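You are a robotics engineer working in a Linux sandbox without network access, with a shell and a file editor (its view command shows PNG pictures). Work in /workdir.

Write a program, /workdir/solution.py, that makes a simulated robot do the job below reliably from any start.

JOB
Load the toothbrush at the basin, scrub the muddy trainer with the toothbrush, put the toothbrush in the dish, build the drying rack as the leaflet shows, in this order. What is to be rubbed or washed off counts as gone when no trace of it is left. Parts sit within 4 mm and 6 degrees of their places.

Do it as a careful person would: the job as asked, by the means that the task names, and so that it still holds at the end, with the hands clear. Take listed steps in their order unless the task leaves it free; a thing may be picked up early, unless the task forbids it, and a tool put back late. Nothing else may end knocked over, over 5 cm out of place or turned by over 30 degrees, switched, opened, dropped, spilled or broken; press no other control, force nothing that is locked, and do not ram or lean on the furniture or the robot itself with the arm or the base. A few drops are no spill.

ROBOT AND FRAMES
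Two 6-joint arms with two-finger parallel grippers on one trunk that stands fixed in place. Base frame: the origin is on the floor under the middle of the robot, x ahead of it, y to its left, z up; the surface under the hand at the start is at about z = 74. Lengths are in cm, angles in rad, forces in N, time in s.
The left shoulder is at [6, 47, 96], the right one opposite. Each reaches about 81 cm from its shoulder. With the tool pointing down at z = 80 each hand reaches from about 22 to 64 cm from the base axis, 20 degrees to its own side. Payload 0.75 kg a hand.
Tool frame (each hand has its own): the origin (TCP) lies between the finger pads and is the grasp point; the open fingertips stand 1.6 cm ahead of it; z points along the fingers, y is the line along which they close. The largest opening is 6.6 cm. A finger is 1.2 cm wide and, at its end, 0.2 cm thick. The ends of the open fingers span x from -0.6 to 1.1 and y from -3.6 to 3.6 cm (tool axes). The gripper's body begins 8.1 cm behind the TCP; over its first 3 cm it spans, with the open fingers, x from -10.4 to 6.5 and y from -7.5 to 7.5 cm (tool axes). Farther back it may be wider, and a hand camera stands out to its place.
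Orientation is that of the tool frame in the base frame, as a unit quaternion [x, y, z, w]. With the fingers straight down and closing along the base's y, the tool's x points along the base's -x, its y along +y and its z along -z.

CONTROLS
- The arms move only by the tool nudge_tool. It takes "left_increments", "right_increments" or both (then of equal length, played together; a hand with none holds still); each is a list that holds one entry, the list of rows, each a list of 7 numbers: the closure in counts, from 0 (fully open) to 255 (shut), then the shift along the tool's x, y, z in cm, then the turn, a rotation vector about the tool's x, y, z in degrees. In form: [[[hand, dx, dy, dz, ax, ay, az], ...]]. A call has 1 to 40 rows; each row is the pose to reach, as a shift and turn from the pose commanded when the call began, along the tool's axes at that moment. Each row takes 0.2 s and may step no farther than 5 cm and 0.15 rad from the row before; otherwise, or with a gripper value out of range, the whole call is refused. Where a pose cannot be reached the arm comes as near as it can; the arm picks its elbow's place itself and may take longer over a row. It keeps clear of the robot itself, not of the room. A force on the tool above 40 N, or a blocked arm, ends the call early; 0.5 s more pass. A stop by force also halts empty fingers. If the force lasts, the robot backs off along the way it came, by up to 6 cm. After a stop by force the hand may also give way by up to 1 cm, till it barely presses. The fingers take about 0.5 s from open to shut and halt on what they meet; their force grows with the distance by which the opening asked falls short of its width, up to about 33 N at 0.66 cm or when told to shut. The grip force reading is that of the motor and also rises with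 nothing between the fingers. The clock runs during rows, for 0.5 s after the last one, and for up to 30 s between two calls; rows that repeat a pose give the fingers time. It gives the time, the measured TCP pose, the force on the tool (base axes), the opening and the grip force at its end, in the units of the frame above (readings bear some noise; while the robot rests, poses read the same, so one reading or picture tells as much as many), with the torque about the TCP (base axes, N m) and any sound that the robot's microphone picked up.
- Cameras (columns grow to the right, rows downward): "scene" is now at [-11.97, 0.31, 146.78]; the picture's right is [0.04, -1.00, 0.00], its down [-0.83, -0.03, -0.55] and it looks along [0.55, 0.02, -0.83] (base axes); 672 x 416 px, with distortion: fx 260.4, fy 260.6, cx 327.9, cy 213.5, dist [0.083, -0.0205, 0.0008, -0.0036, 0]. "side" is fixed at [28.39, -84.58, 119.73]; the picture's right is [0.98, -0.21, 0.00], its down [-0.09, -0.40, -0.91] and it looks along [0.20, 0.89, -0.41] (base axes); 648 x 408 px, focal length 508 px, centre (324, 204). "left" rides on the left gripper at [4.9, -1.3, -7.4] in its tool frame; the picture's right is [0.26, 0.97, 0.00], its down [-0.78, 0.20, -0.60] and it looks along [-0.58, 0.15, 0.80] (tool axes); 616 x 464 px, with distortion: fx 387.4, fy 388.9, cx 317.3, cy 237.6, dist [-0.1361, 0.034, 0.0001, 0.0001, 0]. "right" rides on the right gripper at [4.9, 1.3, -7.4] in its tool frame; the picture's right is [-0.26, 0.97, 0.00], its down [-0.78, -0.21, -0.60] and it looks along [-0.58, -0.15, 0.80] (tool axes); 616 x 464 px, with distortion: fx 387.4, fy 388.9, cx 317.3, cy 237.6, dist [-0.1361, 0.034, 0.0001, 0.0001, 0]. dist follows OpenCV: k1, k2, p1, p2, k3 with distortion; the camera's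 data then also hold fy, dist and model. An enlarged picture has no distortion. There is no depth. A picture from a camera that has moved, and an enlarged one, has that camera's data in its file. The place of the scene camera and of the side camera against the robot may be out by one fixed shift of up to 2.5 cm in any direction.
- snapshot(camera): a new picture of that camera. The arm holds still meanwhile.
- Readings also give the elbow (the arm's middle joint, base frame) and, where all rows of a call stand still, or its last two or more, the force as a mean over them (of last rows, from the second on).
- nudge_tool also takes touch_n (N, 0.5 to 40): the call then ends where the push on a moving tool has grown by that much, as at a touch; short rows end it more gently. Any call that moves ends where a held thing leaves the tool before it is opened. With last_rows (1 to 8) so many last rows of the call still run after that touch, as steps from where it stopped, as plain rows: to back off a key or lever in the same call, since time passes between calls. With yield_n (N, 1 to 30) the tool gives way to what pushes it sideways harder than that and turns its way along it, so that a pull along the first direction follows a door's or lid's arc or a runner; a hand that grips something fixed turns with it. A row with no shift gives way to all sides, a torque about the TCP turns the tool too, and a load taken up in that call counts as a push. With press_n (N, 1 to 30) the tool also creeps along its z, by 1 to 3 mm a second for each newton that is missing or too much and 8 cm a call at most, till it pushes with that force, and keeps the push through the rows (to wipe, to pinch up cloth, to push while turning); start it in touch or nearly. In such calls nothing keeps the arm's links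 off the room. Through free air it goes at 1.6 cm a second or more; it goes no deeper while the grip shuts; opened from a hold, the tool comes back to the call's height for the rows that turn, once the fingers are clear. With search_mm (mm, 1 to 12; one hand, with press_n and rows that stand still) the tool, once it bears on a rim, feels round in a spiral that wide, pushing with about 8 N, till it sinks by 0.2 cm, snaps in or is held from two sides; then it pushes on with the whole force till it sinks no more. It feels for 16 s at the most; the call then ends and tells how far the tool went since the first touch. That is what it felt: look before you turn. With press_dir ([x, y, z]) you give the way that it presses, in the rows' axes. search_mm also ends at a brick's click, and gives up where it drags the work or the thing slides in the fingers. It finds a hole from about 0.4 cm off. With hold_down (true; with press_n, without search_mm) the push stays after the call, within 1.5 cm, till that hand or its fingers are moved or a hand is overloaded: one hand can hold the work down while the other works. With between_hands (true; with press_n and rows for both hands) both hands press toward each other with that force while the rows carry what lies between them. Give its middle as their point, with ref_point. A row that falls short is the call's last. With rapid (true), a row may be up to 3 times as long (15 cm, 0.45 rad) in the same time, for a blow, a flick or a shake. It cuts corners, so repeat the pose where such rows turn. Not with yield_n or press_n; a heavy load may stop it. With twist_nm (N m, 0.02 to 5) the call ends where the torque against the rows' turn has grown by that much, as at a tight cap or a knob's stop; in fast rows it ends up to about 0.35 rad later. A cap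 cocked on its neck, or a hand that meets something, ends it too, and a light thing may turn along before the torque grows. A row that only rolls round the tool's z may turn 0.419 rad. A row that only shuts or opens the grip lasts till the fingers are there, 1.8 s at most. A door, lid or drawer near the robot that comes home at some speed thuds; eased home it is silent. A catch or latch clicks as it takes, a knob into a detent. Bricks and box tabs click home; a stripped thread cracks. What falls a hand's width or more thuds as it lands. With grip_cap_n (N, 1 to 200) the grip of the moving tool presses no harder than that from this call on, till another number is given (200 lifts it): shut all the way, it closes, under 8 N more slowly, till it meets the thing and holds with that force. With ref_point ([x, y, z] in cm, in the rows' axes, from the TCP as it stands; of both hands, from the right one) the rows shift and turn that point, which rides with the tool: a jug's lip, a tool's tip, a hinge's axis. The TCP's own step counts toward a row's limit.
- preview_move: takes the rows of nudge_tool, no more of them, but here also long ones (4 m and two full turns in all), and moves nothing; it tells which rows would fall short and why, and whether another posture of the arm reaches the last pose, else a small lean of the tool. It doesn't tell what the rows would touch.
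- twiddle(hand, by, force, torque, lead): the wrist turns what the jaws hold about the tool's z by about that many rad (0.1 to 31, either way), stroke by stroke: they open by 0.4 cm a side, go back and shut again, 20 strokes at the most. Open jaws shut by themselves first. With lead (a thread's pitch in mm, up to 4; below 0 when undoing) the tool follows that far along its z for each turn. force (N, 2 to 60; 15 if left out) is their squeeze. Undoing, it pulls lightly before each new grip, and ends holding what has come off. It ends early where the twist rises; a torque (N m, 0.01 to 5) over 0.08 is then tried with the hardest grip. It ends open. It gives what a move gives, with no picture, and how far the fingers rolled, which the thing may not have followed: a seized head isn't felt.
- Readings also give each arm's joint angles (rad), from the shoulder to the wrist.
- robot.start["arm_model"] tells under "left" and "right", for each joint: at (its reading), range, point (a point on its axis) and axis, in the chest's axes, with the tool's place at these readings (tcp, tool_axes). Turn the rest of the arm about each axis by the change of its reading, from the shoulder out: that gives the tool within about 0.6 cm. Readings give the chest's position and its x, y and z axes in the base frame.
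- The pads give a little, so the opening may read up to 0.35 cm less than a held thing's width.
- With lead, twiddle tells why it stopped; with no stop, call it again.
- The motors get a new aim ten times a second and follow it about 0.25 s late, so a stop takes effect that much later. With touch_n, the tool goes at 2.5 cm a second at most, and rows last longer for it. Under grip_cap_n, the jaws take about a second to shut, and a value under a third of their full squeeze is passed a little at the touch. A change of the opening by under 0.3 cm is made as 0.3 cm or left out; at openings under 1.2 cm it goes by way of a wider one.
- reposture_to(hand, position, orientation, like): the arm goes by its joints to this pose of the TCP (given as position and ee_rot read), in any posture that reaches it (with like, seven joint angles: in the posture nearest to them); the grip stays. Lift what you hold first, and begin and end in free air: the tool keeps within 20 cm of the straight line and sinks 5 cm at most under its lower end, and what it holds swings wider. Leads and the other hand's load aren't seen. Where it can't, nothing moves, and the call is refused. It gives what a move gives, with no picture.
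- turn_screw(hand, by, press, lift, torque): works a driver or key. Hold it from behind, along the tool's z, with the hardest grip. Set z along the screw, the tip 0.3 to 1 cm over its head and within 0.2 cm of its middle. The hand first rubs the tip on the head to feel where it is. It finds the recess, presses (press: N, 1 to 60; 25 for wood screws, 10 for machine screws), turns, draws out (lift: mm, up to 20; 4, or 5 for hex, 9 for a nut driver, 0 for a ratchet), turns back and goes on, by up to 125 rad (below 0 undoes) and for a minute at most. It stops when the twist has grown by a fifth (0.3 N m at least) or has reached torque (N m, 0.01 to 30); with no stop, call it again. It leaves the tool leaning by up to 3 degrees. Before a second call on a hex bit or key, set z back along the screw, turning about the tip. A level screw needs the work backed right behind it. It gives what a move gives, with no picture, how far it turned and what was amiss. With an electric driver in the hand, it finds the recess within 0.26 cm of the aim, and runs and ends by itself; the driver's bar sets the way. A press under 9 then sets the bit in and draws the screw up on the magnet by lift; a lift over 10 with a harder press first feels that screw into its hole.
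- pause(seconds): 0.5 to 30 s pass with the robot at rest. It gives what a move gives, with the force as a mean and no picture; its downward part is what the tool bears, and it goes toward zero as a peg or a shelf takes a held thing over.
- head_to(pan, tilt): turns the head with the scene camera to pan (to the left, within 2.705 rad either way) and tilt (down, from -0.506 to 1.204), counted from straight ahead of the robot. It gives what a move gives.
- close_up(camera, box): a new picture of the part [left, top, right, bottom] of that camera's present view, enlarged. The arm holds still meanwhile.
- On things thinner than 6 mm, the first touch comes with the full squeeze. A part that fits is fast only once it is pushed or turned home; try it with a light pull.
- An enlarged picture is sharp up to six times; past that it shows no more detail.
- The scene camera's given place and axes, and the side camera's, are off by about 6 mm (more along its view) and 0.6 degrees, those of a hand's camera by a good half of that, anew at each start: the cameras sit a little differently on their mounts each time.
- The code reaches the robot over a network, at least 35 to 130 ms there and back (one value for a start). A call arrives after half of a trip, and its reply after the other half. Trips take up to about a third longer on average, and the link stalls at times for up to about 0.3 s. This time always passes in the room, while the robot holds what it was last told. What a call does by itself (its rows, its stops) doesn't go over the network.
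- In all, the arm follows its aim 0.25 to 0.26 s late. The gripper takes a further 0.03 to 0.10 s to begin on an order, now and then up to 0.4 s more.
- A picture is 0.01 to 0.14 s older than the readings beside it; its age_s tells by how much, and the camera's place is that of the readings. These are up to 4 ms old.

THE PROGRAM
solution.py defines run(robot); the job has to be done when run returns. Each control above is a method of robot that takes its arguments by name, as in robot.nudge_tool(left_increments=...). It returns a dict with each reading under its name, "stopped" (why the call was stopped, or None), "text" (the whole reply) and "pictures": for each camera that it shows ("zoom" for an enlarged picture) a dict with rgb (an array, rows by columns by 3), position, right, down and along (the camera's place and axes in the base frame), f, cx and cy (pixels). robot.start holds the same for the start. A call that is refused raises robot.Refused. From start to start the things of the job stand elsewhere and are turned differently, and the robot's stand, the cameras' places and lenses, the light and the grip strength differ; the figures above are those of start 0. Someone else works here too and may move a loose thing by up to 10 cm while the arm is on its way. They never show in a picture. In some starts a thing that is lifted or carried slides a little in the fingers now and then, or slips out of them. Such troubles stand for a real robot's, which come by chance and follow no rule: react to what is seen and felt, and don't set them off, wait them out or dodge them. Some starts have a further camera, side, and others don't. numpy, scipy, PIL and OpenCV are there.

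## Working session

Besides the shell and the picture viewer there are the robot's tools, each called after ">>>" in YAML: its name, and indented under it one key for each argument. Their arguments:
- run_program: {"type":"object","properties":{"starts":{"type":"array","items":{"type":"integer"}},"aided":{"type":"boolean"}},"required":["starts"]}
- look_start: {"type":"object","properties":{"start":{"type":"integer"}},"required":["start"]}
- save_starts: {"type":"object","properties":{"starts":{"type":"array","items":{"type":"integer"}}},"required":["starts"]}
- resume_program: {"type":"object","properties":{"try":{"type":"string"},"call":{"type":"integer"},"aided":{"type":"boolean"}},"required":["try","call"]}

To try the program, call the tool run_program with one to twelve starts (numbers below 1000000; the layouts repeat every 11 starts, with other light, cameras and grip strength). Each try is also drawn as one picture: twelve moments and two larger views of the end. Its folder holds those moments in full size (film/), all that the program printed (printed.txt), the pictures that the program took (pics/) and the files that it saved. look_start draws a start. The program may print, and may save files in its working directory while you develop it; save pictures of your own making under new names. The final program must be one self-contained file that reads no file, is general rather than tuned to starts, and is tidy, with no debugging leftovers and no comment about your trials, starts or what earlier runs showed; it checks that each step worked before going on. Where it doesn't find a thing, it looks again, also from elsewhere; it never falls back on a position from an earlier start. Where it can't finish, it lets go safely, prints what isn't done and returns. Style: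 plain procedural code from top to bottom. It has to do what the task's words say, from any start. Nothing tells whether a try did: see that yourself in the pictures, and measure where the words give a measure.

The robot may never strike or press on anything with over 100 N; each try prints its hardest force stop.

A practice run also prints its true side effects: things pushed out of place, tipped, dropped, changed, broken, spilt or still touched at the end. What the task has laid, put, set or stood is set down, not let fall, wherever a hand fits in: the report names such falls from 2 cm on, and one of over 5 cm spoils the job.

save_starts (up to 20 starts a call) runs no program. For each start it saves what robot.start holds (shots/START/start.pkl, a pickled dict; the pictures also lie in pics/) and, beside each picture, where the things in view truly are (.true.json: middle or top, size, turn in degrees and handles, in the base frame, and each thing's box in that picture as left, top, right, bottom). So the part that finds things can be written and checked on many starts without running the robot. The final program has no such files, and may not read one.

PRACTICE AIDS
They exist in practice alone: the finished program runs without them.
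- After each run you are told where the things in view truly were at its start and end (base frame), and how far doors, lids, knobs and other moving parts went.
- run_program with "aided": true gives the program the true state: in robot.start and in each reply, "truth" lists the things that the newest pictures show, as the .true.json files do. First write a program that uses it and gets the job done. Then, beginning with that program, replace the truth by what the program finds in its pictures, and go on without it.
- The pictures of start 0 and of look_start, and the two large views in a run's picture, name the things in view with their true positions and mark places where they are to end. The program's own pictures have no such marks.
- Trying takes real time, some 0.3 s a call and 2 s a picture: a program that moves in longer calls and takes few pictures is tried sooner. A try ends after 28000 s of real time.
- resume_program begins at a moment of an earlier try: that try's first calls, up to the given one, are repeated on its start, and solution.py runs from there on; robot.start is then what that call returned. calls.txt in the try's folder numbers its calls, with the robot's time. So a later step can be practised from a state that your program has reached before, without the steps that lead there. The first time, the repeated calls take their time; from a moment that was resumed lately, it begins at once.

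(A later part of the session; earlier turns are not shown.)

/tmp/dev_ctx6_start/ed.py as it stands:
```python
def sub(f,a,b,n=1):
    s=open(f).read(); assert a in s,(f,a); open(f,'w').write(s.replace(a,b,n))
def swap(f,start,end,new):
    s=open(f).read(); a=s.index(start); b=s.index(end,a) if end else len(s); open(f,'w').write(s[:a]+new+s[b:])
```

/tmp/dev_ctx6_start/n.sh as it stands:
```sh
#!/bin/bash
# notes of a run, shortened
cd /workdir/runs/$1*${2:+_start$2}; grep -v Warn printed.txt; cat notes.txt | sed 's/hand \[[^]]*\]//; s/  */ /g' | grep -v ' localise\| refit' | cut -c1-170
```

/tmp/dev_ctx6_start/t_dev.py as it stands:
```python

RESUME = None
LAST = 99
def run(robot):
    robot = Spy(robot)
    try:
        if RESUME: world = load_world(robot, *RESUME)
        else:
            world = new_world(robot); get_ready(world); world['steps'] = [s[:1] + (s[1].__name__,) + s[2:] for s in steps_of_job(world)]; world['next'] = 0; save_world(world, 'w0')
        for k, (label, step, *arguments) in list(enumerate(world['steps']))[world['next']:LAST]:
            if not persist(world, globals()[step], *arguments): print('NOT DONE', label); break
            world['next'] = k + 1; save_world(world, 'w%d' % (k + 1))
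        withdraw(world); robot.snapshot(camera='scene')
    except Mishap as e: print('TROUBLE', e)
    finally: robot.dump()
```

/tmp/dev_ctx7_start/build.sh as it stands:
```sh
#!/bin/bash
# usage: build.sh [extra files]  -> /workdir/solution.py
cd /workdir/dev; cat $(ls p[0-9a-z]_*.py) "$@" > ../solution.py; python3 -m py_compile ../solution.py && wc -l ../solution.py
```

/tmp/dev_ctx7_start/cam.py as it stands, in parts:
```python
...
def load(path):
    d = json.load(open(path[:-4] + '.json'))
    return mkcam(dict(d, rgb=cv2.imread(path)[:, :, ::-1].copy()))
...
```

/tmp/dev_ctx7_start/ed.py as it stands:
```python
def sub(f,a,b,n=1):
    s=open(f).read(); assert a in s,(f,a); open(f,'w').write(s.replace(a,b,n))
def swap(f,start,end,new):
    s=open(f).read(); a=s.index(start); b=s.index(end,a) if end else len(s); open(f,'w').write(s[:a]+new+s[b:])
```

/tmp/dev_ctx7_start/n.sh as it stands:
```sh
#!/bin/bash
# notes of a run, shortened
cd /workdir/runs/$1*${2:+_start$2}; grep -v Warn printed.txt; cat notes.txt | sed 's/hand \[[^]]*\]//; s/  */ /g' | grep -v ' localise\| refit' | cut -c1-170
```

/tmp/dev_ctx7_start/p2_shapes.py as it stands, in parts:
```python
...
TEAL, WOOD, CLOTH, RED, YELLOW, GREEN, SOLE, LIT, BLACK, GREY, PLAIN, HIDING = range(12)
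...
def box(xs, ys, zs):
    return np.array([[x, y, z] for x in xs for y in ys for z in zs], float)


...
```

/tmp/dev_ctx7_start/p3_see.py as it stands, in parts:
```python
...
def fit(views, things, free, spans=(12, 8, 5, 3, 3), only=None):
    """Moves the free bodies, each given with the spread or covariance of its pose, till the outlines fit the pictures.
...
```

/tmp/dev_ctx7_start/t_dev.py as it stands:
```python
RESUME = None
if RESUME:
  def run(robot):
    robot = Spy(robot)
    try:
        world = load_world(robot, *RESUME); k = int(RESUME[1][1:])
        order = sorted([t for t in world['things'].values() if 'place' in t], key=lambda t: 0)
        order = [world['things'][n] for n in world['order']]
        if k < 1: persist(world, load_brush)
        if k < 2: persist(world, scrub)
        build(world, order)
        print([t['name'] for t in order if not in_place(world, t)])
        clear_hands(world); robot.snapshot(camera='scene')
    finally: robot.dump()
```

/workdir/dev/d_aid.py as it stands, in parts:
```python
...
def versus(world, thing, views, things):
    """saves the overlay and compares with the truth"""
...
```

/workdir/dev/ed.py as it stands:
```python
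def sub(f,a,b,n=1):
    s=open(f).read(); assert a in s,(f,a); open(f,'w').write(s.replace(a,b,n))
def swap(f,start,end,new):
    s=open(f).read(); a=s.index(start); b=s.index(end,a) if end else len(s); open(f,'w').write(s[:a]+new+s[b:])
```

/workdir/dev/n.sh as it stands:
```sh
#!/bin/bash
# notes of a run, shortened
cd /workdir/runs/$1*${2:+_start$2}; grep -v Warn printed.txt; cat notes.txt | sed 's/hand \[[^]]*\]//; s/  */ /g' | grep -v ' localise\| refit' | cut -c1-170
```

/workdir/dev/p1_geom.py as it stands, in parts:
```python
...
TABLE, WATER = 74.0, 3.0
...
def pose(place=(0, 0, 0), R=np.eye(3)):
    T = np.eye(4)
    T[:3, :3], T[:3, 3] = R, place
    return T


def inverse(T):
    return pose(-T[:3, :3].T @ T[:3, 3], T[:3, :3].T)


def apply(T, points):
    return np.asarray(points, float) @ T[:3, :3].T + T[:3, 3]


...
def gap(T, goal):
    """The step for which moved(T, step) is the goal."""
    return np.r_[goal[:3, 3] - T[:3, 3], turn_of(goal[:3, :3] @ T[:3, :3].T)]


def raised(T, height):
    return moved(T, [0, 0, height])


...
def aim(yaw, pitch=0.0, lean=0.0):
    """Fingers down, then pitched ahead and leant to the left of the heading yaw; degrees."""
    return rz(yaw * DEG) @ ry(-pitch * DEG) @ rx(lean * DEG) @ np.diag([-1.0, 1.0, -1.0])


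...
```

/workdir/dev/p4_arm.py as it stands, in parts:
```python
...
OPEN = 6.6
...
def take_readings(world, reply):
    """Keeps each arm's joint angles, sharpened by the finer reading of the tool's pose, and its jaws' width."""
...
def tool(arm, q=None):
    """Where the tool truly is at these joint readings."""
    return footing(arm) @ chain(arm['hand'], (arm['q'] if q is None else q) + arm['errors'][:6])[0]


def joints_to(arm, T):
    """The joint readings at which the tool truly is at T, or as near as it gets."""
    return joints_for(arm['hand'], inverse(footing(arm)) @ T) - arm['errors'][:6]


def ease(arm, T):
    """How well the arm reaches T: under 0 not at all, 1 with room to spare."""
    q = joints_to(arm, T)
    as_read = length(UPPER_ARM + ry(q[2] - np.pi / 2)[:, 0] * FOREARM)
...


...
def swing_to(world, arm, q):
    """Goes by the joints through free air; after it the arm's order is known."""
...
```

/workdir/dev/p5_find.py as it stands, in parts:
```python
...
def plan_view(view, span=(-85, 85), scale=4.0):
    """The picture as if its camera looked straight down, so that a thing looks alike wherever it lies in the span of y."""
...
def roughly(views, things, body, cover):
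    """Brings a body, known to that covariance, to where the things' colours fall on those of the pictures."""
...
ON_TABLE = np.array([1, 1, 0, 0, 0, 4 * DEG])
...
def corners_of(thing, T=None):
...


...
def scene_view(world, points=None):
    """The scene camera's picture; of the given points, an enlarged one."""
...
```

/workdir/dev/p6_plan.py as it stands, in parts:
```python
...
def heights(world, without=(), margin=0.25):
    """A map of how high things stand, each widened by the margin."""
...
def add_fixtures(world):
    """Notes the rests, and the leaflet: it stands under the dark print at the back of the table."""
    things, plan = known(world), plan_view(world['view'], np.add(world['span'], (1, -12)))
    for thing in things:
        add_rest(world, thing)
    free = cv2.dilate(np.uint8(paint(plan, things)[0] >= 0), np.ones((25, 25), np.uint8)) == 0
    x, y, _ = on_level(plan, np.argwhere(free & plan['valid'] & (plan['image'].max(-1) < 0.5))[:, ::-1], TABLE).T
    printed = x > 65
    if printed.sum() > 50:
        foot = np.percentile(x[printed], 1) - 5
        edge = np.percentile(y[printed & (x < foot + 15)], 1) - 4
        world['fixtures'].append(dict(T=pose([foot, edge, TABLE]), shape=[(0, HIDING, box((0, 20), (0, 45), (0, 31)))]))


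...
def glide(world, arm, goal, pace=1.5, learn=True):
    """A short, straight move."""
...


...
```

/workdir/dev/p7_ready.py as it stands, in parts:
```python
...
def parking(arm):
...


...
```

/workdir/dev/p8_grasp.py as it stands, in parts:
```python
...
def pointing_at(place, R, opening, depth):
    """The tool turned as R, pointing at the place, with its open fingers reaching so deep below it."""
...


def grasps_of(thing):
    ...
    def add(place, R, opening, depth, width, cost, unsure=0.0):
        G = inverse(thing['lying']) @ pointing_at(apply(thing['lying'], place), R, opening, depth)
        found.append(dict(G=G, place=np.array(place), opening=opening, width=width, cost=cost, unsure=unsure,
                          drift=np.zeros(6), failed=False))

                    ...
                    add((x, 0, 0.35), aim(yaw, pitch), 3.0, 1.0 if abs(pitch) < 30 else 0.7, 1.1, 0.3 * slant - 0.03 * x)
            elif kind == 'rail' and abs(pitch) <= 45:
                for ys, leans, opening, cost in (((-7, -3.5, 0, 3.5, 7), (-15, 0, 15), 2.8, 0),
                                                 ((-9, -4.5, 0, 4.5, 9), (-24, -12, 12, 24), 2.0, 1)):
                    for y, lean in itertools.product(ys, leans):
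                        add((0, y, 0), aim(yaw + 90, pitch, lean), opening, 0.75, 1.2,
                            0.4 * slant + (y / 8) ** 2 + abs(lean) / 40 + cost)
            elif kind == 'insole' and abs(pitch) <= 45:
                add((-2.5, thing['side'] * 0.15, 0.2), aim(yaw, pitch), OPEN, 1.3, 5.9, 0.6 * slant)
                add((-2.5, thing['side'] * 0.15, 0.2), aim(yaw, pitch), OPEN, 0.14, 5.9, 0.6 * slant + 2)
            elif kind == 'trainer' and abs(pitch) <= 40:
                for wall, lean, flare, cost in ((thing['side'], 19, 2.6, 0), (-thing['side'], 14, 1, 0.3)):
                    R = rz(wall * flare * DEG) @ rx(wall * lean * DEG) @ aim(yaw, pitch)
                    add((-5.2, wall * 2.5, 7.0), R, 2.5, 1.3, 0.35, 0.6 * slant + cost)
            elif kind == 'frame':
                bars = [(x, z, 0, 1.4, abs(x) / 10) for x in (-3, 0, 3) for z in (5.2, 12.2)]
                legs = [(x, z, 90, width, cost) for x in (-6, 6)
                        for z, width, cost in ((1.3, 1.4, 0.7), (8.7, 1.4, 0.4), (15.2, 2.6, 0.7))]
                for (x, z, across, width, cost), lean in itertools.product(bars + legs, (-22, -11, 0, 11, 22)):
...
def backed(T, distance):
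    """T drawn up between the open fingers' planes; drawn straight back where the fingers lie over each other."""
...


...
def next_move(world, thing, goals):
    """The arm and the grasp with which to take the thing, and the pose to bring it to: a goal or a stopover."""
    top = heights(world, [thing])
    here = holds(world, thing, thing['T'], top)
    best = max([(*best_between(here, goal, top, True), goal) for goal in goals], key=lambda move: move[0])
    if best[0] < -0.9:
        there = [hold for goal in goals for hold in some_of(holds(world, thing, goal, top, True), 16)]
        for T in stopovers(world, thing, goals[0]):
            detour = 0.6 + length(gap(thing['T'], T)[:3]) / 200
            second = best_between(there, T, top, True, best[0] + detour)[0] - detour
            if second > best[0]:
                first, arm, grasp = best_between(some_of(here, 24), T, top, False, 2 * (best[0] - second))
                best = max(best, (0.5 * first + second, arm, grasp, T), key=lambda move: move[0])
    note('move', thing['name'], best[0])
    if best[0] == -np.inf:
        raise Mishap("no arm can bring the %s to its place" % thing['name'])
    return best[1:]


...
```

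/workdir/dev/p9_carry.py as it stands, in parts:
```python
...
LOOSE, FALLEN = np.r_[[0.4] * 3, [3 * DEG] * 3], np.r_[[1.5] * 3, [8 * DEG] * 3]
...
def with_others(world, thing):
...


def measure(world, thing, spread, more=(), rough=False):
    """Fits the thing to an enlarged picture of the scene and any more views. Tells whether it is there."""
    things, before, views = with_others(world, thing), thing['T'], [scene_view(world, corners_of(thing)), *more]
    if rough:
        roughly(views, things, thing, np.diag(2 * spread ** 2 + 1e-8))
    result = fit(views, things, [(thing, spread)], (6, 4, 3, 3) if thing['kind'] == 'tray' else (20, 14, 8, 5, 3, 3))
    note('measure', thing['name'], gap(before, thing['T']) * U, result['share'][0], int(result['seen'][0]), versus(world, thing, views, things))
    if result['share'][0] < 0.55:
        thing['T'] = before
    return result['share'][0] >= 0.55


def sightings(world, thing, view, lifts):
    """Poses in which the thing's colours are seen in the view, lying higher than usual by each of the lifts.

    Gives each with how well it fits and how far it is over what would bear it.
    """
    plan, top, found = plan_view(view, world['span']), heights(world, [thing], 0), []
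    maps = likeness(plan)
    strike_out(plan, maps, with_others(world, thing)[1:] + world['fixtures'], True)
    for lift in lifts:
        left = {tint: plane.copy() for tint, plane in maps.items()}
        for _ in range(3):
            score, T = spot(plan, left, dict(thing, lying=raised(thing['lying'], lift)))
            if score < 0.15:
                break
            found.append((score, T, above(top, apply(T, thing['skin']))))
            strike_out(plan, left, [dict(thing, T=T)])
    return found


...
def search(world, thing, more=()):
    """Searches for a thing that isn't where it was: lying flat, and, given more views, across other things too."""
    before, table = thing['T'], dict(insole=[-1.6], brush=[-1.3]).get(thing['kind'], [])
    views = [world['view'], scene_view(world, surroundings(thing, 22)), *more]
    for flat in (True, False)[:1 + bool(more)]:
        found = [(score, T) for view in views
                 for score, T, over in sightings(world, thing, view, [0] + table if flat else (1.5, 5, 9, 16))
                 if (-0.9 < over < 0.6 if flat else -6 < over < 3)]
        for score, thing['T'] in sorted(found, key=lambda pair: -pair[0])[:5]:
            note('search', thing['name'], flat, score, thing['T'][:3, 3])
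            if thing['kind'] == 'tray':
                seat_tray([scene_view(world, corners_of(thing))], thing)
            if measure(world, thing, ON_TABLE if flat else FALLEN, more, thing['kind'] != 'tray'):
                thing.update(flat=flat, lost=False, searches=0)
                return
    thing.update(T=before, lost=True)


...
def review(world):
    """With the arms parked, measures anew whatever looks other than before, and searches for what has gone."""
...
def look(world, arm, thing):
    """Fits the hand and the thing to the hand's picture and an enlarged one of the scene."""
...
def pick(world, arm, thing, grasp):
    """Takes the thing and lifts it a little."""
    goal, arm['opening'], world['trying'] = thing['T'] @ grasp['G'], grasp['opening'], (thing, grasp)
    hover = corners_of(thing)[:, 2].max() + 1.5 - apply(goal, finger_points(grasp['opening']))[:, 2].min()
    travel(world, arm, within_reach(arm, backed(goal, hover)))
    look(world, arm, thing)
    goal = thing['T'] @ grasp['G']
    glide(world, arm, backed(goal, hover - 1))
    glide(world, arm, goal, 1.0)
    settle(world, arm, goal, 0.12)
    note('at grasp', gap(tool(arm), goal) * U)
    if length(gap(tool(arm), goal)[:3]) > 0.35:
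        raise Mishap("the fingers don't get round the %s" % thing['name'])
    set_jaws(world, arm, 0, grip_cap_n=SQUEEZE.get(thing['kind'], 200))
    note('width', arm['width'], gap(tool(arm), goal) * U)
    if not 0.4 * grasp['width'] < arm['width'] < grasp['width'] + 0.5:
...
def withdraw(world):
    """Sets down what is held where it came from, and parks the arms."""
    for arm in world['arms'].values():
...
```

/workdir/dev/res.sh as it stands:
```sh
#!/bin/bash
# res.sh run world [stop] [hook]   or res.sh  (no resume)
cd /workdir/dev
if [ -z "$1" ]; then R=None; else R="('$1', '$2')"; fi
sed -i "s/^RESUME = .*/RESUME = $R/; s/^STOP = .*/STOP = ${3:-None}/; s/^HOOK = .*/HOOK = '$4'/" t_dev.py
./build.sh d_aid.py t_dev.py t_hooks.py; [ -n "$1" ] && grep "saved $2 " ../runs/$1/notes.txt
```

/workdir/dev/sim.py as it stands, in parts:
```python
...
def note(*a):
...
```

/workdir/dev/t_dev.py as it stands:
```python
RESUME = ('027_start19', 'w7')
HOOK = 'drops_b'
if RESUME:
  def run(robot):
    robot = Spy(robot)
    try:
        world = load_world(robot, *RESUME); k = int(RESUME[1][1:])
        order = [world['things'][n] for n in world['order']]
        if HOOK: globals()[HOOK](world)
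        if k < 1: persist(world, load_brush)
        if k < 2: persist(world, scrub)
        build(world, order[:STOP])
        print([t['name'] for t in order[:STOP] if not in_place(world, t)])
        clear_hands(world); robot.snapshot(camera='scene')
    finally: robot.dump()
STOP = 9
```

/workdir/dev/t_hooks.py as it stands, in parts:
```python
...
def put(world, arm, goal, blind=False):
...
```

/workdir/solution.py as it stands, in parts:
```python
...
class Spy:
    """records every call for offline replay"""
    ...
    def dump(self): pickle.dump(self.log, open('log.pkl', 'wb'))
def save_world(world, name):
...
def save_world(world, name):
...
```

```bash
cd /workdir/runs/031_start19; ls pics | tail -60 | head -40; grep -n "" calls.txt | sed -n '520,540p' | cut -c1-200; python3 - <<'E'
import pickle,numpy as np
log=pickle.load(open('log.pkl','rb'))
print(len(log))
for i,(n,k,r) in enumerate(log):
    if 525<=i+380<=536:
        print(i+380,n,{a:(b if 'incre' not in a else len(b[0])) for a,b in k.items()},r.get('right_position'),r.get('right_force'),r.get('right_gripper_width'),r.get('right_grip_force'),list(r.get('pictures',{})),r.get('time'),[ (t['centre'],t.get('yaw')) for t in r.get('truth',[]) if t['name']=='left washed insole' and 'centre' in t])
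        if i+380 in (531,532,533): print(r['text'][:600])
E
```

```text
589_left.json
589_left.png
593_right.json
593_right.png
595_right.json
595_right.png
598_zoom.json
598_zoom.png
599_zoom.json
599_zoom.png
600_zoom.json
600_zoom.png
602_zoom.json
602_zoom.png
603_zoom.json
603_zoom.png
604_scene.json
604_scene.png
605_zoom.json
605_zoom.png
606_zoom.json
606_zoom.png
608_left.json
608_left.png
610_left.json
610_left.png
614_right.json
614_right.png
616_right.json
616_right.png
619_zoom.json
619_zoom.png
620_zoom.json
620_zoom.png
621_zoom.json
621_zoom.png
622_zoom.json
622_zoom.png
623_zoom.json
623_zoom.png
520:520 734.7 s reposture_to
521:521 734.8 s snapshot
522:522 734.9 s close_up
523:523 735.0 s close_up
524:524 735.2 s close_up
525:525 737.0 s close_up
526:526 743.4 s nudge_tool
527:527 743.4 s snapshot
528:528 743.5 s close_up
529:529 744.8 s nudge_tool
530:530 746.0 s nudge_tool
531:531 746.7 s nudge_tool
532:532 751.7 s nudge_tool
533:533 753.1 s nudge_tool
534:534 757.9 s nudge_tool
535:535 758.6 s reposture_to
536:536 758.7 s snapshot
537:537 758.8 s close_up
538:538 758.9 s close_up
539:539 759.0 s close_up
540:540 765.8 s nudge_tool
207
525 close_up {'camera': 'scene', 'box': [347.5521215161408, 193.8859497221044, 459.5521215161408, 263.21928305543776]} None None None None ['zoom'] None [([54.1, -22.3, 74.2], 23.0)]
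526 nudge_tool {'right_increments': 26} [55.59, -21.65, 78.15] [4.1, 0.8, 4.5] 6.58 0.1 [] 743.4 [([54.1, -22.3, 74.2], 23.0)]
527 snapshot {'camera': 'right'} None None None None ['right'] None [([54.1, -22.3, 74.2], 23.0)]
528 close_up {'camera': 'scene', 'box': [348.0781589808532, 194.09241556245584, 460.0781589808532, 263.4257488957892]} None None None None ['zoom'] None [([54.1, -22.3, 74.2], 23.0)]
529 nudge_tool {'right_increments': 3} [55.77, -21.58, 77.18] [-12.6, -6.5, 4.0] 6.58 0.0 [] 744.8 [([54.1, -22.3, 74.2], 23.0)]
530 nudge_tool {'right_increments': 3} [55.83, -21.51, 76.31] [1.8, 0.9, 3.4] 6.58 0.1 [] 746.0 [([54.1, -22.3, 74.2], 23.0)]
531 nudge_tool {'right_increments': 1} [55.7, -21.6, 76.21] [0.6, 0.1, 2.6] 6.58 0.0 [] 746.7 [([54.1, -22.3, 74.2], 23.0)]
time: 746.7
left_position: [26.9, 61.22, 107.92]
left_ee_rot: [0.029, 0.999, 0.019, -0.034]
left_force: [-0.7, -0.3, 0.3]
left_ft_torque: [0.01, 0.02, -0.02]
left_gripper_width: 3.22
left_grip_force: 0.1
left_joint angles: [-0.541, -0.326, 0.0, 1.847, -0.072, 1.658, -0.604]
left_elbow: [2.61, 45.0, 126.29]
right_position: [55.7, -21.6, 76.21]
right_ee_rot: [-0.166, 0.975, 0.044, 0.142]
right_force: [0.6, 0.1, 2.6]
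right_ft_torque: [0.06, -0.21, 0.05]
right_gripper_width: 6.58
right_grip_force: 0.0
right_joint angles: [0.473, 0.794, 0.0, 1.4, -0.002, 0.649, 0.136]
right_elbow: [28.81, -35.41, 1
532 nudge_tool {'right_increments': 2, 'grip_cap_n': 8} [55.44, -21.45, 76.06] [-5.9, -1.4, 2.9] 0.0 19.8 [] 751.7 [([61.9, -18.9, 74.2], 21.0)]
time: 751.7
left_position: [26.9, 61.22, 107.92]
left_ee_rot: [0.029, 0.999, 0.019, -0.034]
left_force: [-0.6, -0.1, 0.7]
left_mean force: [-0.09, 0.09, -0.18]
left_ft_torque: [0.0, -0.01, 0.01]
left_gripper_width: 3.22
left_grip_force: 0.0
left_joint angles: [-0.541, -0.326, 0.0, 1.847, -0.072, 1.658, -0.604]
left_elbow: [2.61, 45.0, 126.29]
right_position: [55.44, -21.45, 76.06]
right_ee_rot: [-0.168, 0.975, 0.044, 0.138]
right_force: [-5.9, -1.4, 2.9]
right_mean force: [-3.73, -1.51, 3.99]
right_ft_torque: [0.23, -0.27, -0.04]
right_gripper_width: 0.0
right_grip_force: 19.8
right_joint angl
533 nudge_tool {'right_increments': 2} [55.5, -21.73, 76.05] [-4.2, -1.9, 4.3] 6.61 0.1 [] 753.1 [([61.9, -18.9, 74.2], 21.0)]
time: 753.1
left_position: [26.9, 61.22, 107.91]
left_ee_rot: [0.029, 0.999, 0.019, -0.034]
left_force: [-0.6, -0.1, 0.1]
left_mean force: [-0.07, -0.09, 0.18]
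left_ft_torque: [-0.02, -0.02, 0.0]
left_gripper_width: 3.22
left_grip_force: 0.1
left_joint angles: [-0.541, -0.326, 0.0, 1.847, -0.072, 1.658, -0.604]
left_elbow: [2.61, 45.0, 126.29]
right_position: [55.5, -21.73, 76.05]
right_ee_rot: [-0.169, 0.975, 0.042, 0.137]
right_force: [-4.2, -1.9, 4.3]
right_mean force: [-3.12, -3.73, 4.94]
right_ft_torque: [-0.14, 0.25, 0.07]
right_gripper_width: 6.61
right_grip_force: 0.1
right_joint angle
534 nudge_tool {'right_increments': 21} [26.79, -63.16, 108.54] [8.8, -6.0, 4.6] 6.61 0.1 [] 757.9 [([61.9, -18.9, 74.2], 21.0)]
535 reposture_to {'hand': 'right', 'position': [26.67873145334782, -63.12861397893339, 108.34723624211762], 'orientation': [0.01915598736602404, 0.9994741283865238, -0.00019020794049382308, 0.02616254297598846], 'like': [-0.686864816350517, -0.3448667674541832, 0.0, 1.8468407874827852, 0.03210668730977196, 1.598261890038483, -0.6469917683407741]} [26.65, -63.1, 108.28] [2.6, -1.8, 6.2] 6.61 0.0 [] 758.6 [([61.9, -18.9, 74.2], 21.0)]
536 snapshot {'camera': 'scene'} None None None None ['scene'] None [([61.9, -18.9, 74.2], 21.0)]
```

View /workdir/runs/031_start19/look_528.jpg

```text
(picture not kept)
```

```bash
cd /workdir/runs; grep -l "slipped\|left the tool" */notes.txt | while read f; do echo "== $f"; grep -B2 -A9 -m2 "slipped\|left the tool" $f | grep -v localise | sed 's/hand \[[^]]*\]//; s/  */ /g' | cut -c1-150 | grep -v "^--" | head -14; done 2>/dev/null | grep -A14 "== 02[0-7]" | head -150
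```

```text
== 026_start11/notes.txt
 705 width 1.06 [ 0.07 -0.08 -0.06 -0.1 -0.15 -0.18]
 709 look rail2 thing [-0.09 0.07 0.01 0.05 0.45 -5.71] 1.00 1051 #412 err [-0.11 -0. 0. ] yaw -97.6/-7.0 tilt 0.3/0
 710 MISHAP the rail2 has slipped out of the fingers
 716 measure tray [-0.01 -0.01 -0. 0. 0. 0. ] 0.96 2004 #417
 717 measure rail2 [-0.04 0.74 -0. 0. 0. -2.64] 0.24 909 #418 err [-0.11 0.13 6.62] yaw -100.2/-10.0 tilt 0.4/0
 717 search rail2 0.53 [ 0.07 0.82 -6.62 0.39 0.46 177.54]
 718 measure rail2 [-0.02 -0.23 -0. 0. 0. -0.49] 1.00 877 #419 err [-0.02 -0.02 -0. ] yaw 79.5/-10.0 tilt 0.0/0
 718 == rail2 off by 24.72 False [ -2.62 -19.24 -15.3 0. -0. 78.38]
 718 move rail2 -0.52
 718 right [-0.39 -0.72 1.26] [ 0.26 0.48 -0.84] [39.76 12.1 90.2 ] [0. 0. 0. 0. 0. 0.]
 725 look rail2 thing [ 0. -0.01 0. -0. -0. 0.05] 1.00 1135 #422 err [-0.02 -0.03 0. ] yaw 79.6/-10.0 tilt 0.0/0
 728 at grasp [ 0.01 0.02 0.04 0.04 -0.05 0.02]
== 027_start12/notes.txt
 855 width 6.08 [-0.1 -0.19 -0.02 0.01 0.22 -0.34]
 859 look left insole thing [ 0.01 0.11 0.14 -1.69 -0.47 -0.14] 1.00 835 #460 err [-0.1 0.09 0.06] yaw 3.4/3.0 tilt 1.7/0
 865 MISHAP the right arm was stopped: stopped in row 20 (right hand): the held thing left the tool; the commanded pose is now the measured one
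 869 MISHAP the left insole has slipped out of the fingers
 877 measure left insole [0.22 0.16 0. 0. 0. 0.28] 0.11 928 #467 err [5.77 0.1 2.83] yaw 3.7/2.0 tilt 0.6/2
 878 search left insole 0.83 [-5.43 0.35 -2.68 0.02 -0.57 -2.38]
 878 measure left insole [-0.41 -0.2 0. 0. -0. 0.37] 0.79 914 #468 err [-0.29 0.27 0.1 ] yaw 1.4/2.0 tilt 0.0/2
 878 == left insole off by 43.97 False [ 3.79 -41.01 -15.2 -0. -0. 0.88]
 879 move left insole -0.86
 879 right [-2.57 0.15 0.6 ] [ 0.17 0. -0.98] [40.07 -1.01 90.8 ] [0. 0. 0. 0. 0. 0.]
 883 look left insole thing [ 0.05 0.03 -0. 0. -0. 0.37] 0.83 1501 #471 err [-0.24 0.28 0.1 ] yaw 1.7/2.0 tilt 0.0/2
 885 at grasp [ 0.02 0.06 0.02 0.09 -0.12 -0.09]
 887 width 5.89 [ 0. -0.01 0.09 0.16 0.05 -0.09]
== 027_start16/notes.txt
 803 width 1.43 [ 0.01 0.06 -0.08 -0.1 0.27 0. ]
 807 look frame2 thing [-1.18 0.39 0.6 1.04 -7.04 7.38] 0.84 1596 #411 err [-0.06 0.03 -0.08] yaw 16.2/-163.0 tilt 90.5/90
 809 MISHAP the frame2 has slipped out of the fingers
 815 measure tray [-0.03 0.02 -0. 0. 0. 0.08] 0.95 2964 #416
 816 measure frame2 [-0.16 1.06 -0. 0. 0. -0.42] 0.02 1912 #417 err [0.4 0.23 9. ] yaw 15.4/109.0 tilt 90.9/90
 817 search frame2 0.85 [-0.86 0.87 -9.13 -2.78 5.71 3.12]
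 818 measure frame2 [-0.24 -0.18 0. 0. -0. 0.12] 0.88 1736 #418 err [-0.04 0.01 -0. ] yaw 19.1/109.0 tilt 90.0/90
 818 == frame2 off by 24.93 False [20.85 6.41 0.2 89.1 14.99 15.03]
 819 move frame2 -1.62
 819 right [-3.74 1.29 12.2 ] [ 0.5 -0.87 -0. ] [21.75 16. 74.6 ] [0. 0. 0. 0. 0. 0.]
 828 look frame2 thing [-0.1 1.03 0. -0. 0. 0.08] 0.33 2848 #421 err [-2.33 6.75 0. ] yaw 19.2/109.0 tilt 90.0/90
 828 MISHAP the frame2 isn't seen where it should be
== 027_start21/notes.txt
 772 width 1.07 [-0.16 0.02 0.09 0.01 0.17 0.5 ]
 777 look rail2 thing [ 0.04 -0.08 0.08 -0. -0.22 -0.39] 0.96 868 #405 err [-0.27 -0.04 0.07] yaw -91.1/-1.0 tilt 0.5/1
 779 MISHAP the rail2 has slipped out of the fingers
 784 measure tray [-0. -0. -0. 0. 0. -0.] 0.96 2644 #410
 785 measure frame1 [ 0. 0. 0. 0. -0. -0.02] 0.86 1149 #411 err [-0. -0.13 0.05] yaw -177.1/-87.0 tilt 0.0/0
 786 measure rail2 [ 0.01 0.2 -0. 0. 0. 0.37] 0.25 883 #412 err [ 0.43 3.62 10.45] yaw -90.9/-1.0 tilt 0.8/180
 786 search rail2 0.46 [ -0.73 -3.16 -10.45 -0.77 0.18 0.28]
 788 measure rail2 [ 0.11 -0.23 -0. 0. -0. 0.02] 0.99 727 #413 err [-0.2 0.02 -0. ] yaw -91.0/-1.0 tilt 0.0/180
 788 == rail2 off by 27.75 False [ -6.99 -22.07 -15.3 -0. -0. -93.79]
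 788 move rail2 -0.05
 788 right [0. 0.23 0.85] [-0. -0.26 -0.97] [42.04 -0.62 90.2 ] [0. 0. 0. 0. 0. 0.]
 796 look rail2 thing [-0.02 -0.01 -0. 0. -0. -0.06] 1.00 1432 #416 err [-0.22 0.01 -0. ] yaw -91.0/-1.0 tilt 0.0/180
== 030_start19/notes.txt
 395 look frame2 thing [-0.05 -0.08 0.02 0.17 -0.14 -0.05] 0.99 2063 #281 err [ 0.03 -0.03 0.02] yaw -1.0/21.0 tilt 89.7/90
```

```bash
cd /workdir/dev; cat >> t_hooks.py <<'E'
def wake(world):
    take_readings(world, world['robot'].start)
    for arm in world['arms'].values():
        swing_to(world, arm, joints_to(arm, parking(arm))); arm['parked'] = True
def flat_insole(world):
    wake(world); review(world)
    thing = world['things']['left insole']; arm = world['arms']['right']
    for depth, pitch, x in TRIALS:
        G = inverse(thing['lying']) @ pointing_at(apply(thing['lying'], (x, 0.15, 0.2)), aim(0, pitch), OPEN, depth)
        grasp = dict(G=G, place=np.array((x, 0.15, 0.2)), opening=OPEN, width=5.9, cost=0, unsure=0, drift=np.zeros(6), failed=False)
        note('TRIAL', depth, pitch, x, ease(arm, thing['T'] @ G))
        try:
            pick(world, arm, thing, grasp)
            glide(world, arm, raised(tool(arm), 8), 2.0); look(world, arm, thing)
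            put(world, arm, arm['source'])
        except Mishap as m:
            note('MISHAP', m)
        withdraw(world); review(world)
TRIALS = [(0.35, 0, -2.5), (0.35, 15, -2.5), (0.2, 0, -2.5), (0.35, 25, -4)]
E
./res.sh 031_start19 w9 0 flat_insole
```

```text
2073 ../solution.py
 346 saved w9 after call 505
```

>>> resume_program:
  try: "031_start19"
  call: 520
  aided: true

```text
start 19: the program ran to its end; ended at 821 s after 61 calls; force stops 0; side effects: none; picture: runs/032_start19/film.png
truly, at the start (base frame, cm): toothbrush middle [62.8, 51.1, 76.0], turned 27.0 degrees; basin middle [76.1, 32.0, 77.0], turned -11.0 degrees; muddy trainer middle [42.5, 28.6, 79.3], turned -3.0 degrees; dish top [35.5, 56.2, 74.4], turned -91.0 degrees; rack tray middle [41.6, 4.0, 75.4], turned -92.0 degrees; side frame middle [67.0, 10.8, 74.6], turned 90.0 degrees; cross rail middle [41.0, -14.0, 74.9], turned 0.0 degrees; side frame middle [66.3, -11.5, 74.6], turned 89.0 degrees; cross rail middle [41.0, -19.0, 74.9], turned 0.0 degrees; washed trainer middle [40.0, 40.5, 79.3], turned 0.0 degrees; left washed insole middle [28.4, -26.7, 75.8], turned -7.0 degrees; right washed insole middle [27.0, -38.4, 75.8], turned -7.0 degrees; insole ball middle [37.4, -28.0, 75.8], turned to -0.0 degrees (shut -50.0, open 65.0); dish middle [35.5, 56.2, 74.8], turned -91.0 degrees; insole toe middle [42.6, -28.9, 75.8], turned to 0.0 degrees (shut -50.0, open 65.0); insole rest middle [34.2, -33.3, 74.8], turned -97.0 degrees
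truly, at the end (base frame, cm): toothbrush middle [35.6, 56.2, 74.9], turned 180.0 degrees; basin middle [76.1, 32.0, 77.0], turned -11.0 degrees; muddy trainer middle [41.4, -1.7, 80.2], turned -2.0 degrees; dish top [35.6, 56.2, 74.4], turned -91.0 degrees; rack tray middle [41.6, 4.0, 75.4], turned -92.0 degrees; side frame middle [42.1, 17.2, 82.6], turned 88.0 degrees; cross rail middle [47.6, 3.9, 90.2], turned 88.0 degrees; side frame middle [41.2, -9.1, 82.6], turned -92.0 degrees; cross rail middle [35.7, 4.2, 90.2], turned 88.0 degrees; washed trainer middle [41.9, 9.7, 80.2], turned -2.0 degrees; left washed insole middle [62.4, -18.9, 74.2], turned 21.0 degrees; right washed insole middle [26.9, -38.5, 75.8], turned -9.0 degrees; dish middle [35.6, 56.2, 74.8], turned -91.0 degrees; insole ball middle [35.9, -39.7, 75.8], turned to -0.0 degrees (shut -50.0, open 65.0); insole toe middle [41.1, -40.3, 75.8], turned to 0.0 degrees (shut -50.0, open 65.0)
truly, parts that move: insole ball turns from -50 (shut) to 65 (open) degrees: -0 at the start, -14.8 to -0 on the way, -0 at the end; insole toe turns from -50 (shut) to 65 (open) degrees: 0 at the start, -3.3 to 0.4 on the way, 0 at the end; insole ball turns from -50 (shut) to 65 (open) degrees: -0 at the start, -0 to -0 on the way, -0 at the end; insole ball turns from -50 (shut) to 65 (open) degrees: -0 at the start, -0 to -0 on the way, -0 at the end; insole toe turns from -50 (shut) to 65 (open) degrees: 0 at the start, 0 to 0 on the way, 0 at the end; insole toe turns from -50 (shut) to 65 (open) degrees: 0 at the start, 0 to 0 on the way, 0 at the end; insole toe turns from -50 (shut) to 65 (open) degrees: 0 at the start, 0 to 0 on the way, 0 at the end; insole toe turns from -50 (shut) to 65 (open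) degrees: 0.1 at the start, 0 to 0.1 on the way, 0 at the end
[]
```

```bash
cd /workdir/dev; ./n.sh 032 19 | tail -70
```

```text
[]
 114 measure rail1 [ 0. -0.01 0. 0. -0. -0. ] 0.99 1355 #509 err [-0. -0.06 -0. ] yaw -1.7/88.0 tilt 0.0/99
 115 measure left insole [-0.09 -0.32 0. -0. -0. -1.3 ] 0.08 878 #510 err [-25.69 -4.55 1.6 ] yaw -8.4/23.0 tilt 0.0/0
 117 search left insole True 0.76 [ 58.75 -19.25 74. ]
 118 measure left insole [-0.07 -0.39 0. -0. 0. -1.88] 0.99 929 #512 err [-0.03 0.03 0. ] yaw 23.1/23.0 tilt 0.0/0
 118 TRIAL 0.35 0 -2.50 0.60
 122 look left insole thing [-0. 0.01 0. -0. 0. 0.04] 1.00 1653 #515 err [-0.03 0.03 0. ] yaw 23.2/23.0 tilt 0.0/0
 124 at grasp [ 0.05 0.04 0.03 0.24 -0.15 -0.03]
 125 width 5.88 [ 0.06 -0.16 0.05 0.05 0.01 -0.26]
 128 look left insole thing [-0.05 0.11 -0.07 -0.86 0.05 -0.74] 1.00 974 #521 err [-0.09 0.04 -0. ] yaw 22.4/22.0 tilt 1.1/0
 131 look left insole thing [-0.04 0.02 0.04 0.05 0.13 -0.16] 1.00 998 #524 err [-0.07 0.02 0.05] yaw 22.1/22.0 tilt 1.1/0
 134 look left insole thing [ 0.02 -0.04 0.01 -0.05 0.11 0.18] 1.00 974 #527 err [-0.08 0.05 -0. ] yaw 23.4/23.0 tilt 0.3/1
 137 down [ 0.06 0.09 0.03 0.28 -0.14 0.12] 0.00
 143 measure left insole [-0.04 -0.06 0. -0. -0. -0.19] 0.85 907 #536 err [-0.08 0.09 0. ] yaw 23.0/23.0 tilt 0.0/0
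 143 TRIAL 0.35 15 -2.50 1.00
 147 look left insole thing [ 0.01 0.01 0. -0. -0. 0.05] 0.90 1503 #539 err [-0.07 0.1 0. ] yaw 23.0/23.0 tilt 0.0/0
 149 at grasp [-0.06 0.06 0.01 0.07 -0.04 0.01]
 153 width 0.00 [-0.24 -0.05 0.01 -0.26 0.07 0.06]
 153 MISHAP the fingers have missed the left insole
 157 measure rail1 [ 0. 0. 0. 0. -0. -0.01] 0.99 1344 #547 err [-0. -0.05 -0. ] yaw -1.7/88.0 tilt 0.0/99
 158 measure left insole [ 0.72 -0.38 0. 0. 0. 0.58] 0.13 933 #548 err [-7.64 -3.82 0. ] yaw 23.6/21.0 tilt 0.0/0
 160 TRIAL 0.20 0 -2.50 0.61
 165 look left insole thing [ 0.69 -0.26 0. 0. -0. -3.69] 0.12 1591 #552 err [-7.77 -3.36 0. ] yaw 19.3/21.0 tilt 0.0/0
 165 MISHAP the left insole isn't seen where it should be
 169 measure left insole [ 0.59 -0.45 0. 0. 0. 1.32] 0.13 931 #556 err [-7.74 -3.96 0. ] yaw 24.3/21.0 tilt 0.0/0
 171 TRIAL 0.35 25 -4 0.37
 176 look left insole thing [ 0.57 -0.46 0. 0. -0. -1.9 ] 0.15 1419 #560 err [-7.85 -3.71 0. ] yaw 21.1/21.0 tilt 0.0/0
 176 MISHAP the left insole isn't seen where it should be
 180 measure left insole [ 0.54 -0.51 0. 0. 0. 1.07] 0.12 926 #564 err [-7.8 -3.99 0. ] yaw 24.1/21.0 tilt 0.0/0
```

```bash
cd /workdir/runs; for r in 028* 029* 030* 031*; do echo == $r; grep -A1 " search " $r/notes.txt | sed 's/hand \[[^]]*\]//; s/  */ /g' | cut -c1-150 | head -24; done; cat 02[5-7]*/notes.txt | grep " measure " | sed 's/\[[^]]*\]//' | awk '{n=$3; s=$4; p=$5; if (n=="left"||n=="right") {n=$4; s=$5; p=$6}; gsub(/[12]/,"",n); if (s>0.4) print n, s, p}' | sort -k1,1 -k2,2n | awk '{if ($1!=l) {printf "\n%s:", $1; c=0; l=$1}; if (c++<14) printf " %s/%s", $2, $3}'; echo;  cat 02[5-7]*/notes.txt | grep " measure " | sed 's/\[[^]]*\]//' | awk '{n=$3; s=$4; p=$5; if (n=="left"||n=="right") {n=$4; s=$5; p=$6}; gsub(/[12]/,"",n); if (s>0.55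) print n, s, p}' | sort -k1,1 -k3,3n | awk '{if ($1!=l) {printf "\n%s:", $1; c=0; l=$1}; if (c++<8) printf " %s/%s", $2, $3}'
```

```text
== 028_start13
== 029_start23
 429 search rail2 True 0.48 [ 36.67 -16.79 74.9 ]
 431 measure rail2 [ 0.15 -0.17 0. 0. 0. -0.15] 0.99 727 #355 err [0.13 0.01 0. ] yaw -88.1/1.0 tilt 0.0/0
== 030_start19
 436 search frame2 True 0.29 [36.47 26.03 74.6 ]
 440 measure frame2 [-3.53 4.19 0. 0.01 0. 5.87] 0.00 1570 #306 err [-17.53 33.09 -8.2 ] yaw -114.1/-3.0 tilt 90.0/97
 446 search frame2 False 0.43 [40.25 14.98 79.6 ]
 454 measure frame2 [ 0.45 -6.75 4.22 2.06 20.37 5.28] 0.97 5156 #307 err [ 0.04 -0.14 0.01] yaw 18.6/-3.0 tilt 97.0/97
== 031_start19
 215 search rail1 True 0.26 [20.04 33.37 74.9 ]
 218 measure rail1 [ 0.47 -0.97 -0. 0. -0. -1.86] 0.55 362 #421 err [-20.52 50.4 -0. ] yaw 0.1/0.0 tilt 0.0/0
 225 search rail1 False 0.36 [ 44.68 -20.81 76.4 ]
 233 measure rail1 [-5.41 -0.28 5.56 25.51 -5. 22.43] 0.97 1499 #422 err [ 0.14 -0.09 -0.04] yaw -0.1/90.0 tilt 25.8/90
--
 372 search left insole True 0.83 [ 58.75 -19.5 74. ]
 374 measure left insole [-0.08 -0.15 0. -0. 0. 0.1 ] 0.83 913 #525 err [-0.04 0.02 0. ] yaw 23.1/23.0 tilt 0.0/0
--
 429 search left insole False 0.46 [ 50.57 -11.45 91.6 ]
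 438 measure left insole [-5.03 2.73 7.31 28.84 -5.97 10.77] 0.39 1041 #554 err [-20.75 7.32 23.63] yaw 25.4/21.0 tilt 29.4/0
 438 search left insole False 0.40 [ 50.95 -11.45 91.6 ]
 442 measure left insole [-5.33 2.58 7.24 28.83 -6.34 12.43] 0.39 1049 #555 err [-20.73 7.26 23.61] yaw 24.2/21.0 tilt 29.5/0
 442 search left insole False 0.16 [ 25.14 -33.22 84.6 ]
 446 measure left insole [ 7.94 -5.45 -10.01 22.96 1.68 -10.86] 0.00 0 #556 err [-33.44 -19.34 1.17] yaw -14.9/21.0 tilt 23.0/0
--
 478 search left insole True 0.16 [ 21.5 -55.5 74. ]
 483 measure left insole [-3.03 0.54 -0. -0. 0. -3.81] 0.00 0 #574 err [-43.36 -32.21 -0. ] yaw -87.8/21.0 tilt 0.0/0
 490 search left insole False 0.46 [ 50.57 -11.45 91.6 ]
 498 measure left insole [-11.47 0.8 7.02 16.04 25.66 -13.49] 0.35 1182 #575 err [-27.22 6.81 26.47] yaw 8.4/21.0 tilt 30.2/0
 498 search left insole False 0.40 [ 50.95 -11.45 91.6 ]
 502 measure left insole [-10.8 1.57 7.45 14.98 28.88 -14.61] 0.21 1143 #576 err [-26.01 7.89 27.25] yaw 4.7/21.0 tilt 32.4/0
 502 search left insole False 0.16 [ 25.14 -33.22 84.6 ]
 506 measure left insole [ 6.27 -4.53 -8.29 21.78 2.83 -5.2 ] 0.68 162 #577 err [-35.24 -18.88 2.87] yaw -9.2/21.0 tilt 22.0/0

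basin: 0.88/714
dish: 0.90/766 0.97/1009 0.97/1009 0.97/1013 0.97/1014 0.97/1021 0.97/1038 0.97/1039 0.97/1060 0.97/1063 0.97/1065 0.97/943 0.97/981 0.98/1013
frame: 0.57/878 0.60/1067 0.63/1074 0.63/981 0.65/907 0.65/985 0.67/1363 0.67/918 0.69/1125 0.69/1358 0.69/792 0.69/817 0.69/987 0.70/1020
insole: 0.79/914 0.84/886 0.84/890 0.84/897 0.84/909 0.84/915 0.85/930 0.99/883 0.99/888 0.99/889 0.99/889 0.99/892 0.99/900 0.99/903
rail: 0.92/765 0.93/721 0.94/740 0.94/747 0.94/933 0.94/938 0.95/1068 0.95/1069 0.95/1155 0.95/1187 0.95/697 0.95/941 0.95/960 0.96/1037
toothbrush: 0.62/571 0.92/800 0.93/727 0.93/786 0.93/824 0.94/706 0.94/760 0.94/811 0.94/885 0.95/630 0.95/663 0.95/668 0.95/693 0.95/702
trainer: 0.86/890 0.87/872 0.88/1091 0.88/1231 0.88/873 0.89/1118 0.89/1119 0.89/1156 0.89/1166 0.89/1200 0.89/893 0.90/1110 0.90/1113 0.90/1131
tray: 0.41/9401 0.91/1881 0.91/1960 0.91/1990 0.91/2341 0.91/2393 0.92/1892 0.92/2284 0.92/2356 0.92/2410 0.92/2461 0.92/2461 0.92/2476 0.92/2477

basin: 0.88/714
dish: 0.99/702 0.99/702 0.98/703 0.98/703 0.99/713 0.99/713 0.98/765 0.99/765
frame: 0.75/745 0.83/776 0.89/779 0.73/781 0.69/792 0.89/793 0.90/797 0.83/798
insole: 1.00/876 0.99/883 1.00/885 0.84/886 1.00/887 0.99/888 1.00/888 0.99/889
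rail: 1.00/511 0.99/515 0.97/653 0.97/670 0.98/672 0.97/676 0.96/685 0.99/685
toothbrush: 0.99/552 1.00/553 0.98/562 0.98/566 0.97/568 0.62/571 0.99/573 0.97/575
trainer: 0.96/708 0.97/711 0.98/739 0.96/743 0.97/748 0.98/749 0.96/751 0.94/753
tray: 0.94/1753 0.93/1782 0.91/1881 0.92/1892 0.93/1924 0.93/1940 0.91/1960 0.96/1975
```

```bash
cd /workdir/dev; python3 - <<'E'
from ed import *
# shallow insole grasp: straight down only, tips pressed on what bears it
sub('p7_ready.py' if False else 'p8_grasp.py', """                add((-2.5, thing['side'] * 0.15, 0.2), aim(yaw, pitch), OPEN, 1.3, 5.9, 0.6 * slant)
                add((-2.5, thing['side'] * 0.15, 0.2), aim(yaw, pitch), OPEN, 0.14, 5.9, 0.6 * slant + 2)
""", """                for depth, most, cost in ((1.3, 45, 0), (0.7, 15, 1), (0.14, 0, 2)):
                    if abs(pitch) <= most:
                        add((-2.5, thing['side'] * 0.15, 0.2), aim(yaw, pitch), OPEN, depth, 5.9, 0.6 * slant + cost)
""")
sub('p8_grasp.py', "found.append(dict(G=G, place=np.array(place), opening=opening, width=width, cost=cost, unsure=unsure,\n                          drift=np.zeros(6), failed=False))",
 "found.append(dict(G=G, place=np.array(place), opening=opening, width=width, cost=cost, unsure=unsure,\n                          sink=max(0.35 - depth, 0), drift=np.zeros(6), failed=False))")
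sub('p9_carry.py', """    goal = thing['T'] @ grasp['G']
    glide(world, arm, backed(goal, hover - 1))""", """    goal = raised(thing['T'] @ grasp['G'], -grasp['sink'])
    glide(world, arm, backed(goal, hover - 1))""")
swap('p9_carry.py','def measure(','def sightings(','''def measure(world, thing, spread, more=(), anew=False):
    """Fits the thing to an enlarged picture of the scene and any more views. Tells whether it is there.

    Where it is found anew, it has to fit well. A frame that stands is seen edge on, and fits less.
    """
    things, before, views = with_others(world, thing), thing['T'], [scene_view(world, corners_of(thing)), *more]
    if anew and thing['kind'] != 'tray':
        roughly(views, things, thing, np.diag(2 * spread ** 2 + 1e-8))
    result = fit(views, things, [(thing, spread)], (6, 4, 3, 3) if thing['kind'] == 'tray' else (20, 14, 8, 5, 3, 3))
    note('measure', thing['name'], gap(before, thing['T']) * U, result['share'][0], int(result['seen'][0]), versus(world, thing, views, things))
    least = 0.7 if anew else 0.45 if thing['kind'] == 'frame' and before[2, 2] > 0.9 else 0.55
    there = result['share'][0] > least and result['seen'][0] > 250
    if not there:
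        thing['T'] = before
    return there


''')
sub('p9_carry.py', "measure(world, thing, ON_TABLE if flat else FALLEN, more, thing['kind'] != 'tray')", "measure(world, thing, ON_TABLE if flat else FALLEN, more, True)")
sub('p9_carry.py', """    plan, top, found = plan_view(view, world['span']), heights(world, [thing], 0), []
""", """    plan, top, found = plan_view(view, world['span']), heights(world, [thing, world.get('leaflet')], 0), []
""")
sub('p6_plan.py', """        world['fixtures'].append(dict(T=pose([foot, edge, TABLE]), shape=[(0, HIDING, box((0, 20), (0, 45), (0, 31)))]))
""", """        world['leaflet'] = dict(T=pose([foot, edge, TABLE]), shape=[(0, HIDING, box((0, 20), (0, 45), (0, 31)))])
        world['fixtures'].append(world['leaflet'])
""")
sub('p8_grasp.py', """    if best[0] == -np.inf:
        raise""", """    if best[0] == -np.inf:
        thing['lost'] = not thing['flat']
        raise""")
E
grep -n "depth" p8_grasp.py | head; grep -n "'flat'" p?_*.py
```

```text
5:def pointing_at(place, R, opening, depth):
8:    return pose(np.array(place) - R[:, 2] * (lowest + depth) / R[2, 2], R)
18:    def add(place, R, opening, depth, width, cost, unsure=0.0):
19:        G = inverse(thing['lying']) @ pointing_at(apply(thing['lying'], place), R, opening, depth)
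21:                          sink=max(0.35 - depth, 0), drift=np.zeros(6), failed=False))
37:                for depth, most, cost in ((1.3, 45, 0), (0.7, 15, 1), (0.14, 0, 2)):
39:                        add((-2.5, thing['side'] * 0.15, 0.2), aim(yaw, pitch), OPEN, depth, 5.9, 0.6 * slant + cost)
p8_grasp.py:138:        thing['lost'] = not thing['flat']
p9_carry.py:10:    return ON_TABLE / 2 if thing['flat'] else LOOSE
pb_job.py:64:    thing['flat'] = True
```

```bash
cd /workdir/dev; python3 - <<'E'
from ed import *
sub('p8_grasp.py', """        thing['lost'] = not thing['flat']
""", "")
E
cat > final.py <<'E'
"""builds the tidy single file"""
import glob, re, ast, sys
src = ''.join(open(f).read() for f in sorted(glob.glob('/workdir/dev/p[0-9a-z]_*.py')))
keep = []
for line in src.splitlines():
    s = line.strip()
    if s.startswith(('note(', 'save_world(', 'robot = Spy(')) or 'robot.dump()' in s: continue
    keep.append(line)
out = '\n'.join(keep) + '\n'
tree = ast.parse(out)
open('/workdir/solution.py', 'w').write(out)
names = [n.id for n in ast.walk(tree) if isinstance(n, ast.Name) and isinstance(n.ctx, ast.Load)]
for n in tree.body:
    if isinstance(n, (ast.FunctionDef, ast.ClassDef)) and n.name not in names and n.name != 'run': print('unused', n.name)
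    if isinstance(n, ast.Assign):
        for t in ast.walk(n):
            if isinstance(t, ast.Name) and isinstance(t.ctx, ast.Store) and t.id not in names: print('unused', t.id)
    if isinstance(n, ast.FunctionDef):
        loads = {t.id for t in ast.walk(n) if isinstance(t, ast.Name) and isinstance(t.ctx, ast.Load)}
        stores = {t.id for t in ast.walk(n) if isinstance(t, ast.Name) and isinstance(t.ctx, ast.Store)} | {a.arg for a in n.args.args}
        for v in stores - loads - {'_'}: print('unused local', n.name, v)
for k, line in enumerate(keep):
    if len(line) > 125: print('long', k + 1, len(line))
print(len(keep), 'lines')
E
python3 final.py; python3 -m pyflakes ../solution.py 2>&1 | head
```

```text
unused heading
unused local sag down
unused local learn_arm result
long 1760 133
1903 lines
python3.13: No module named pyflakes
```

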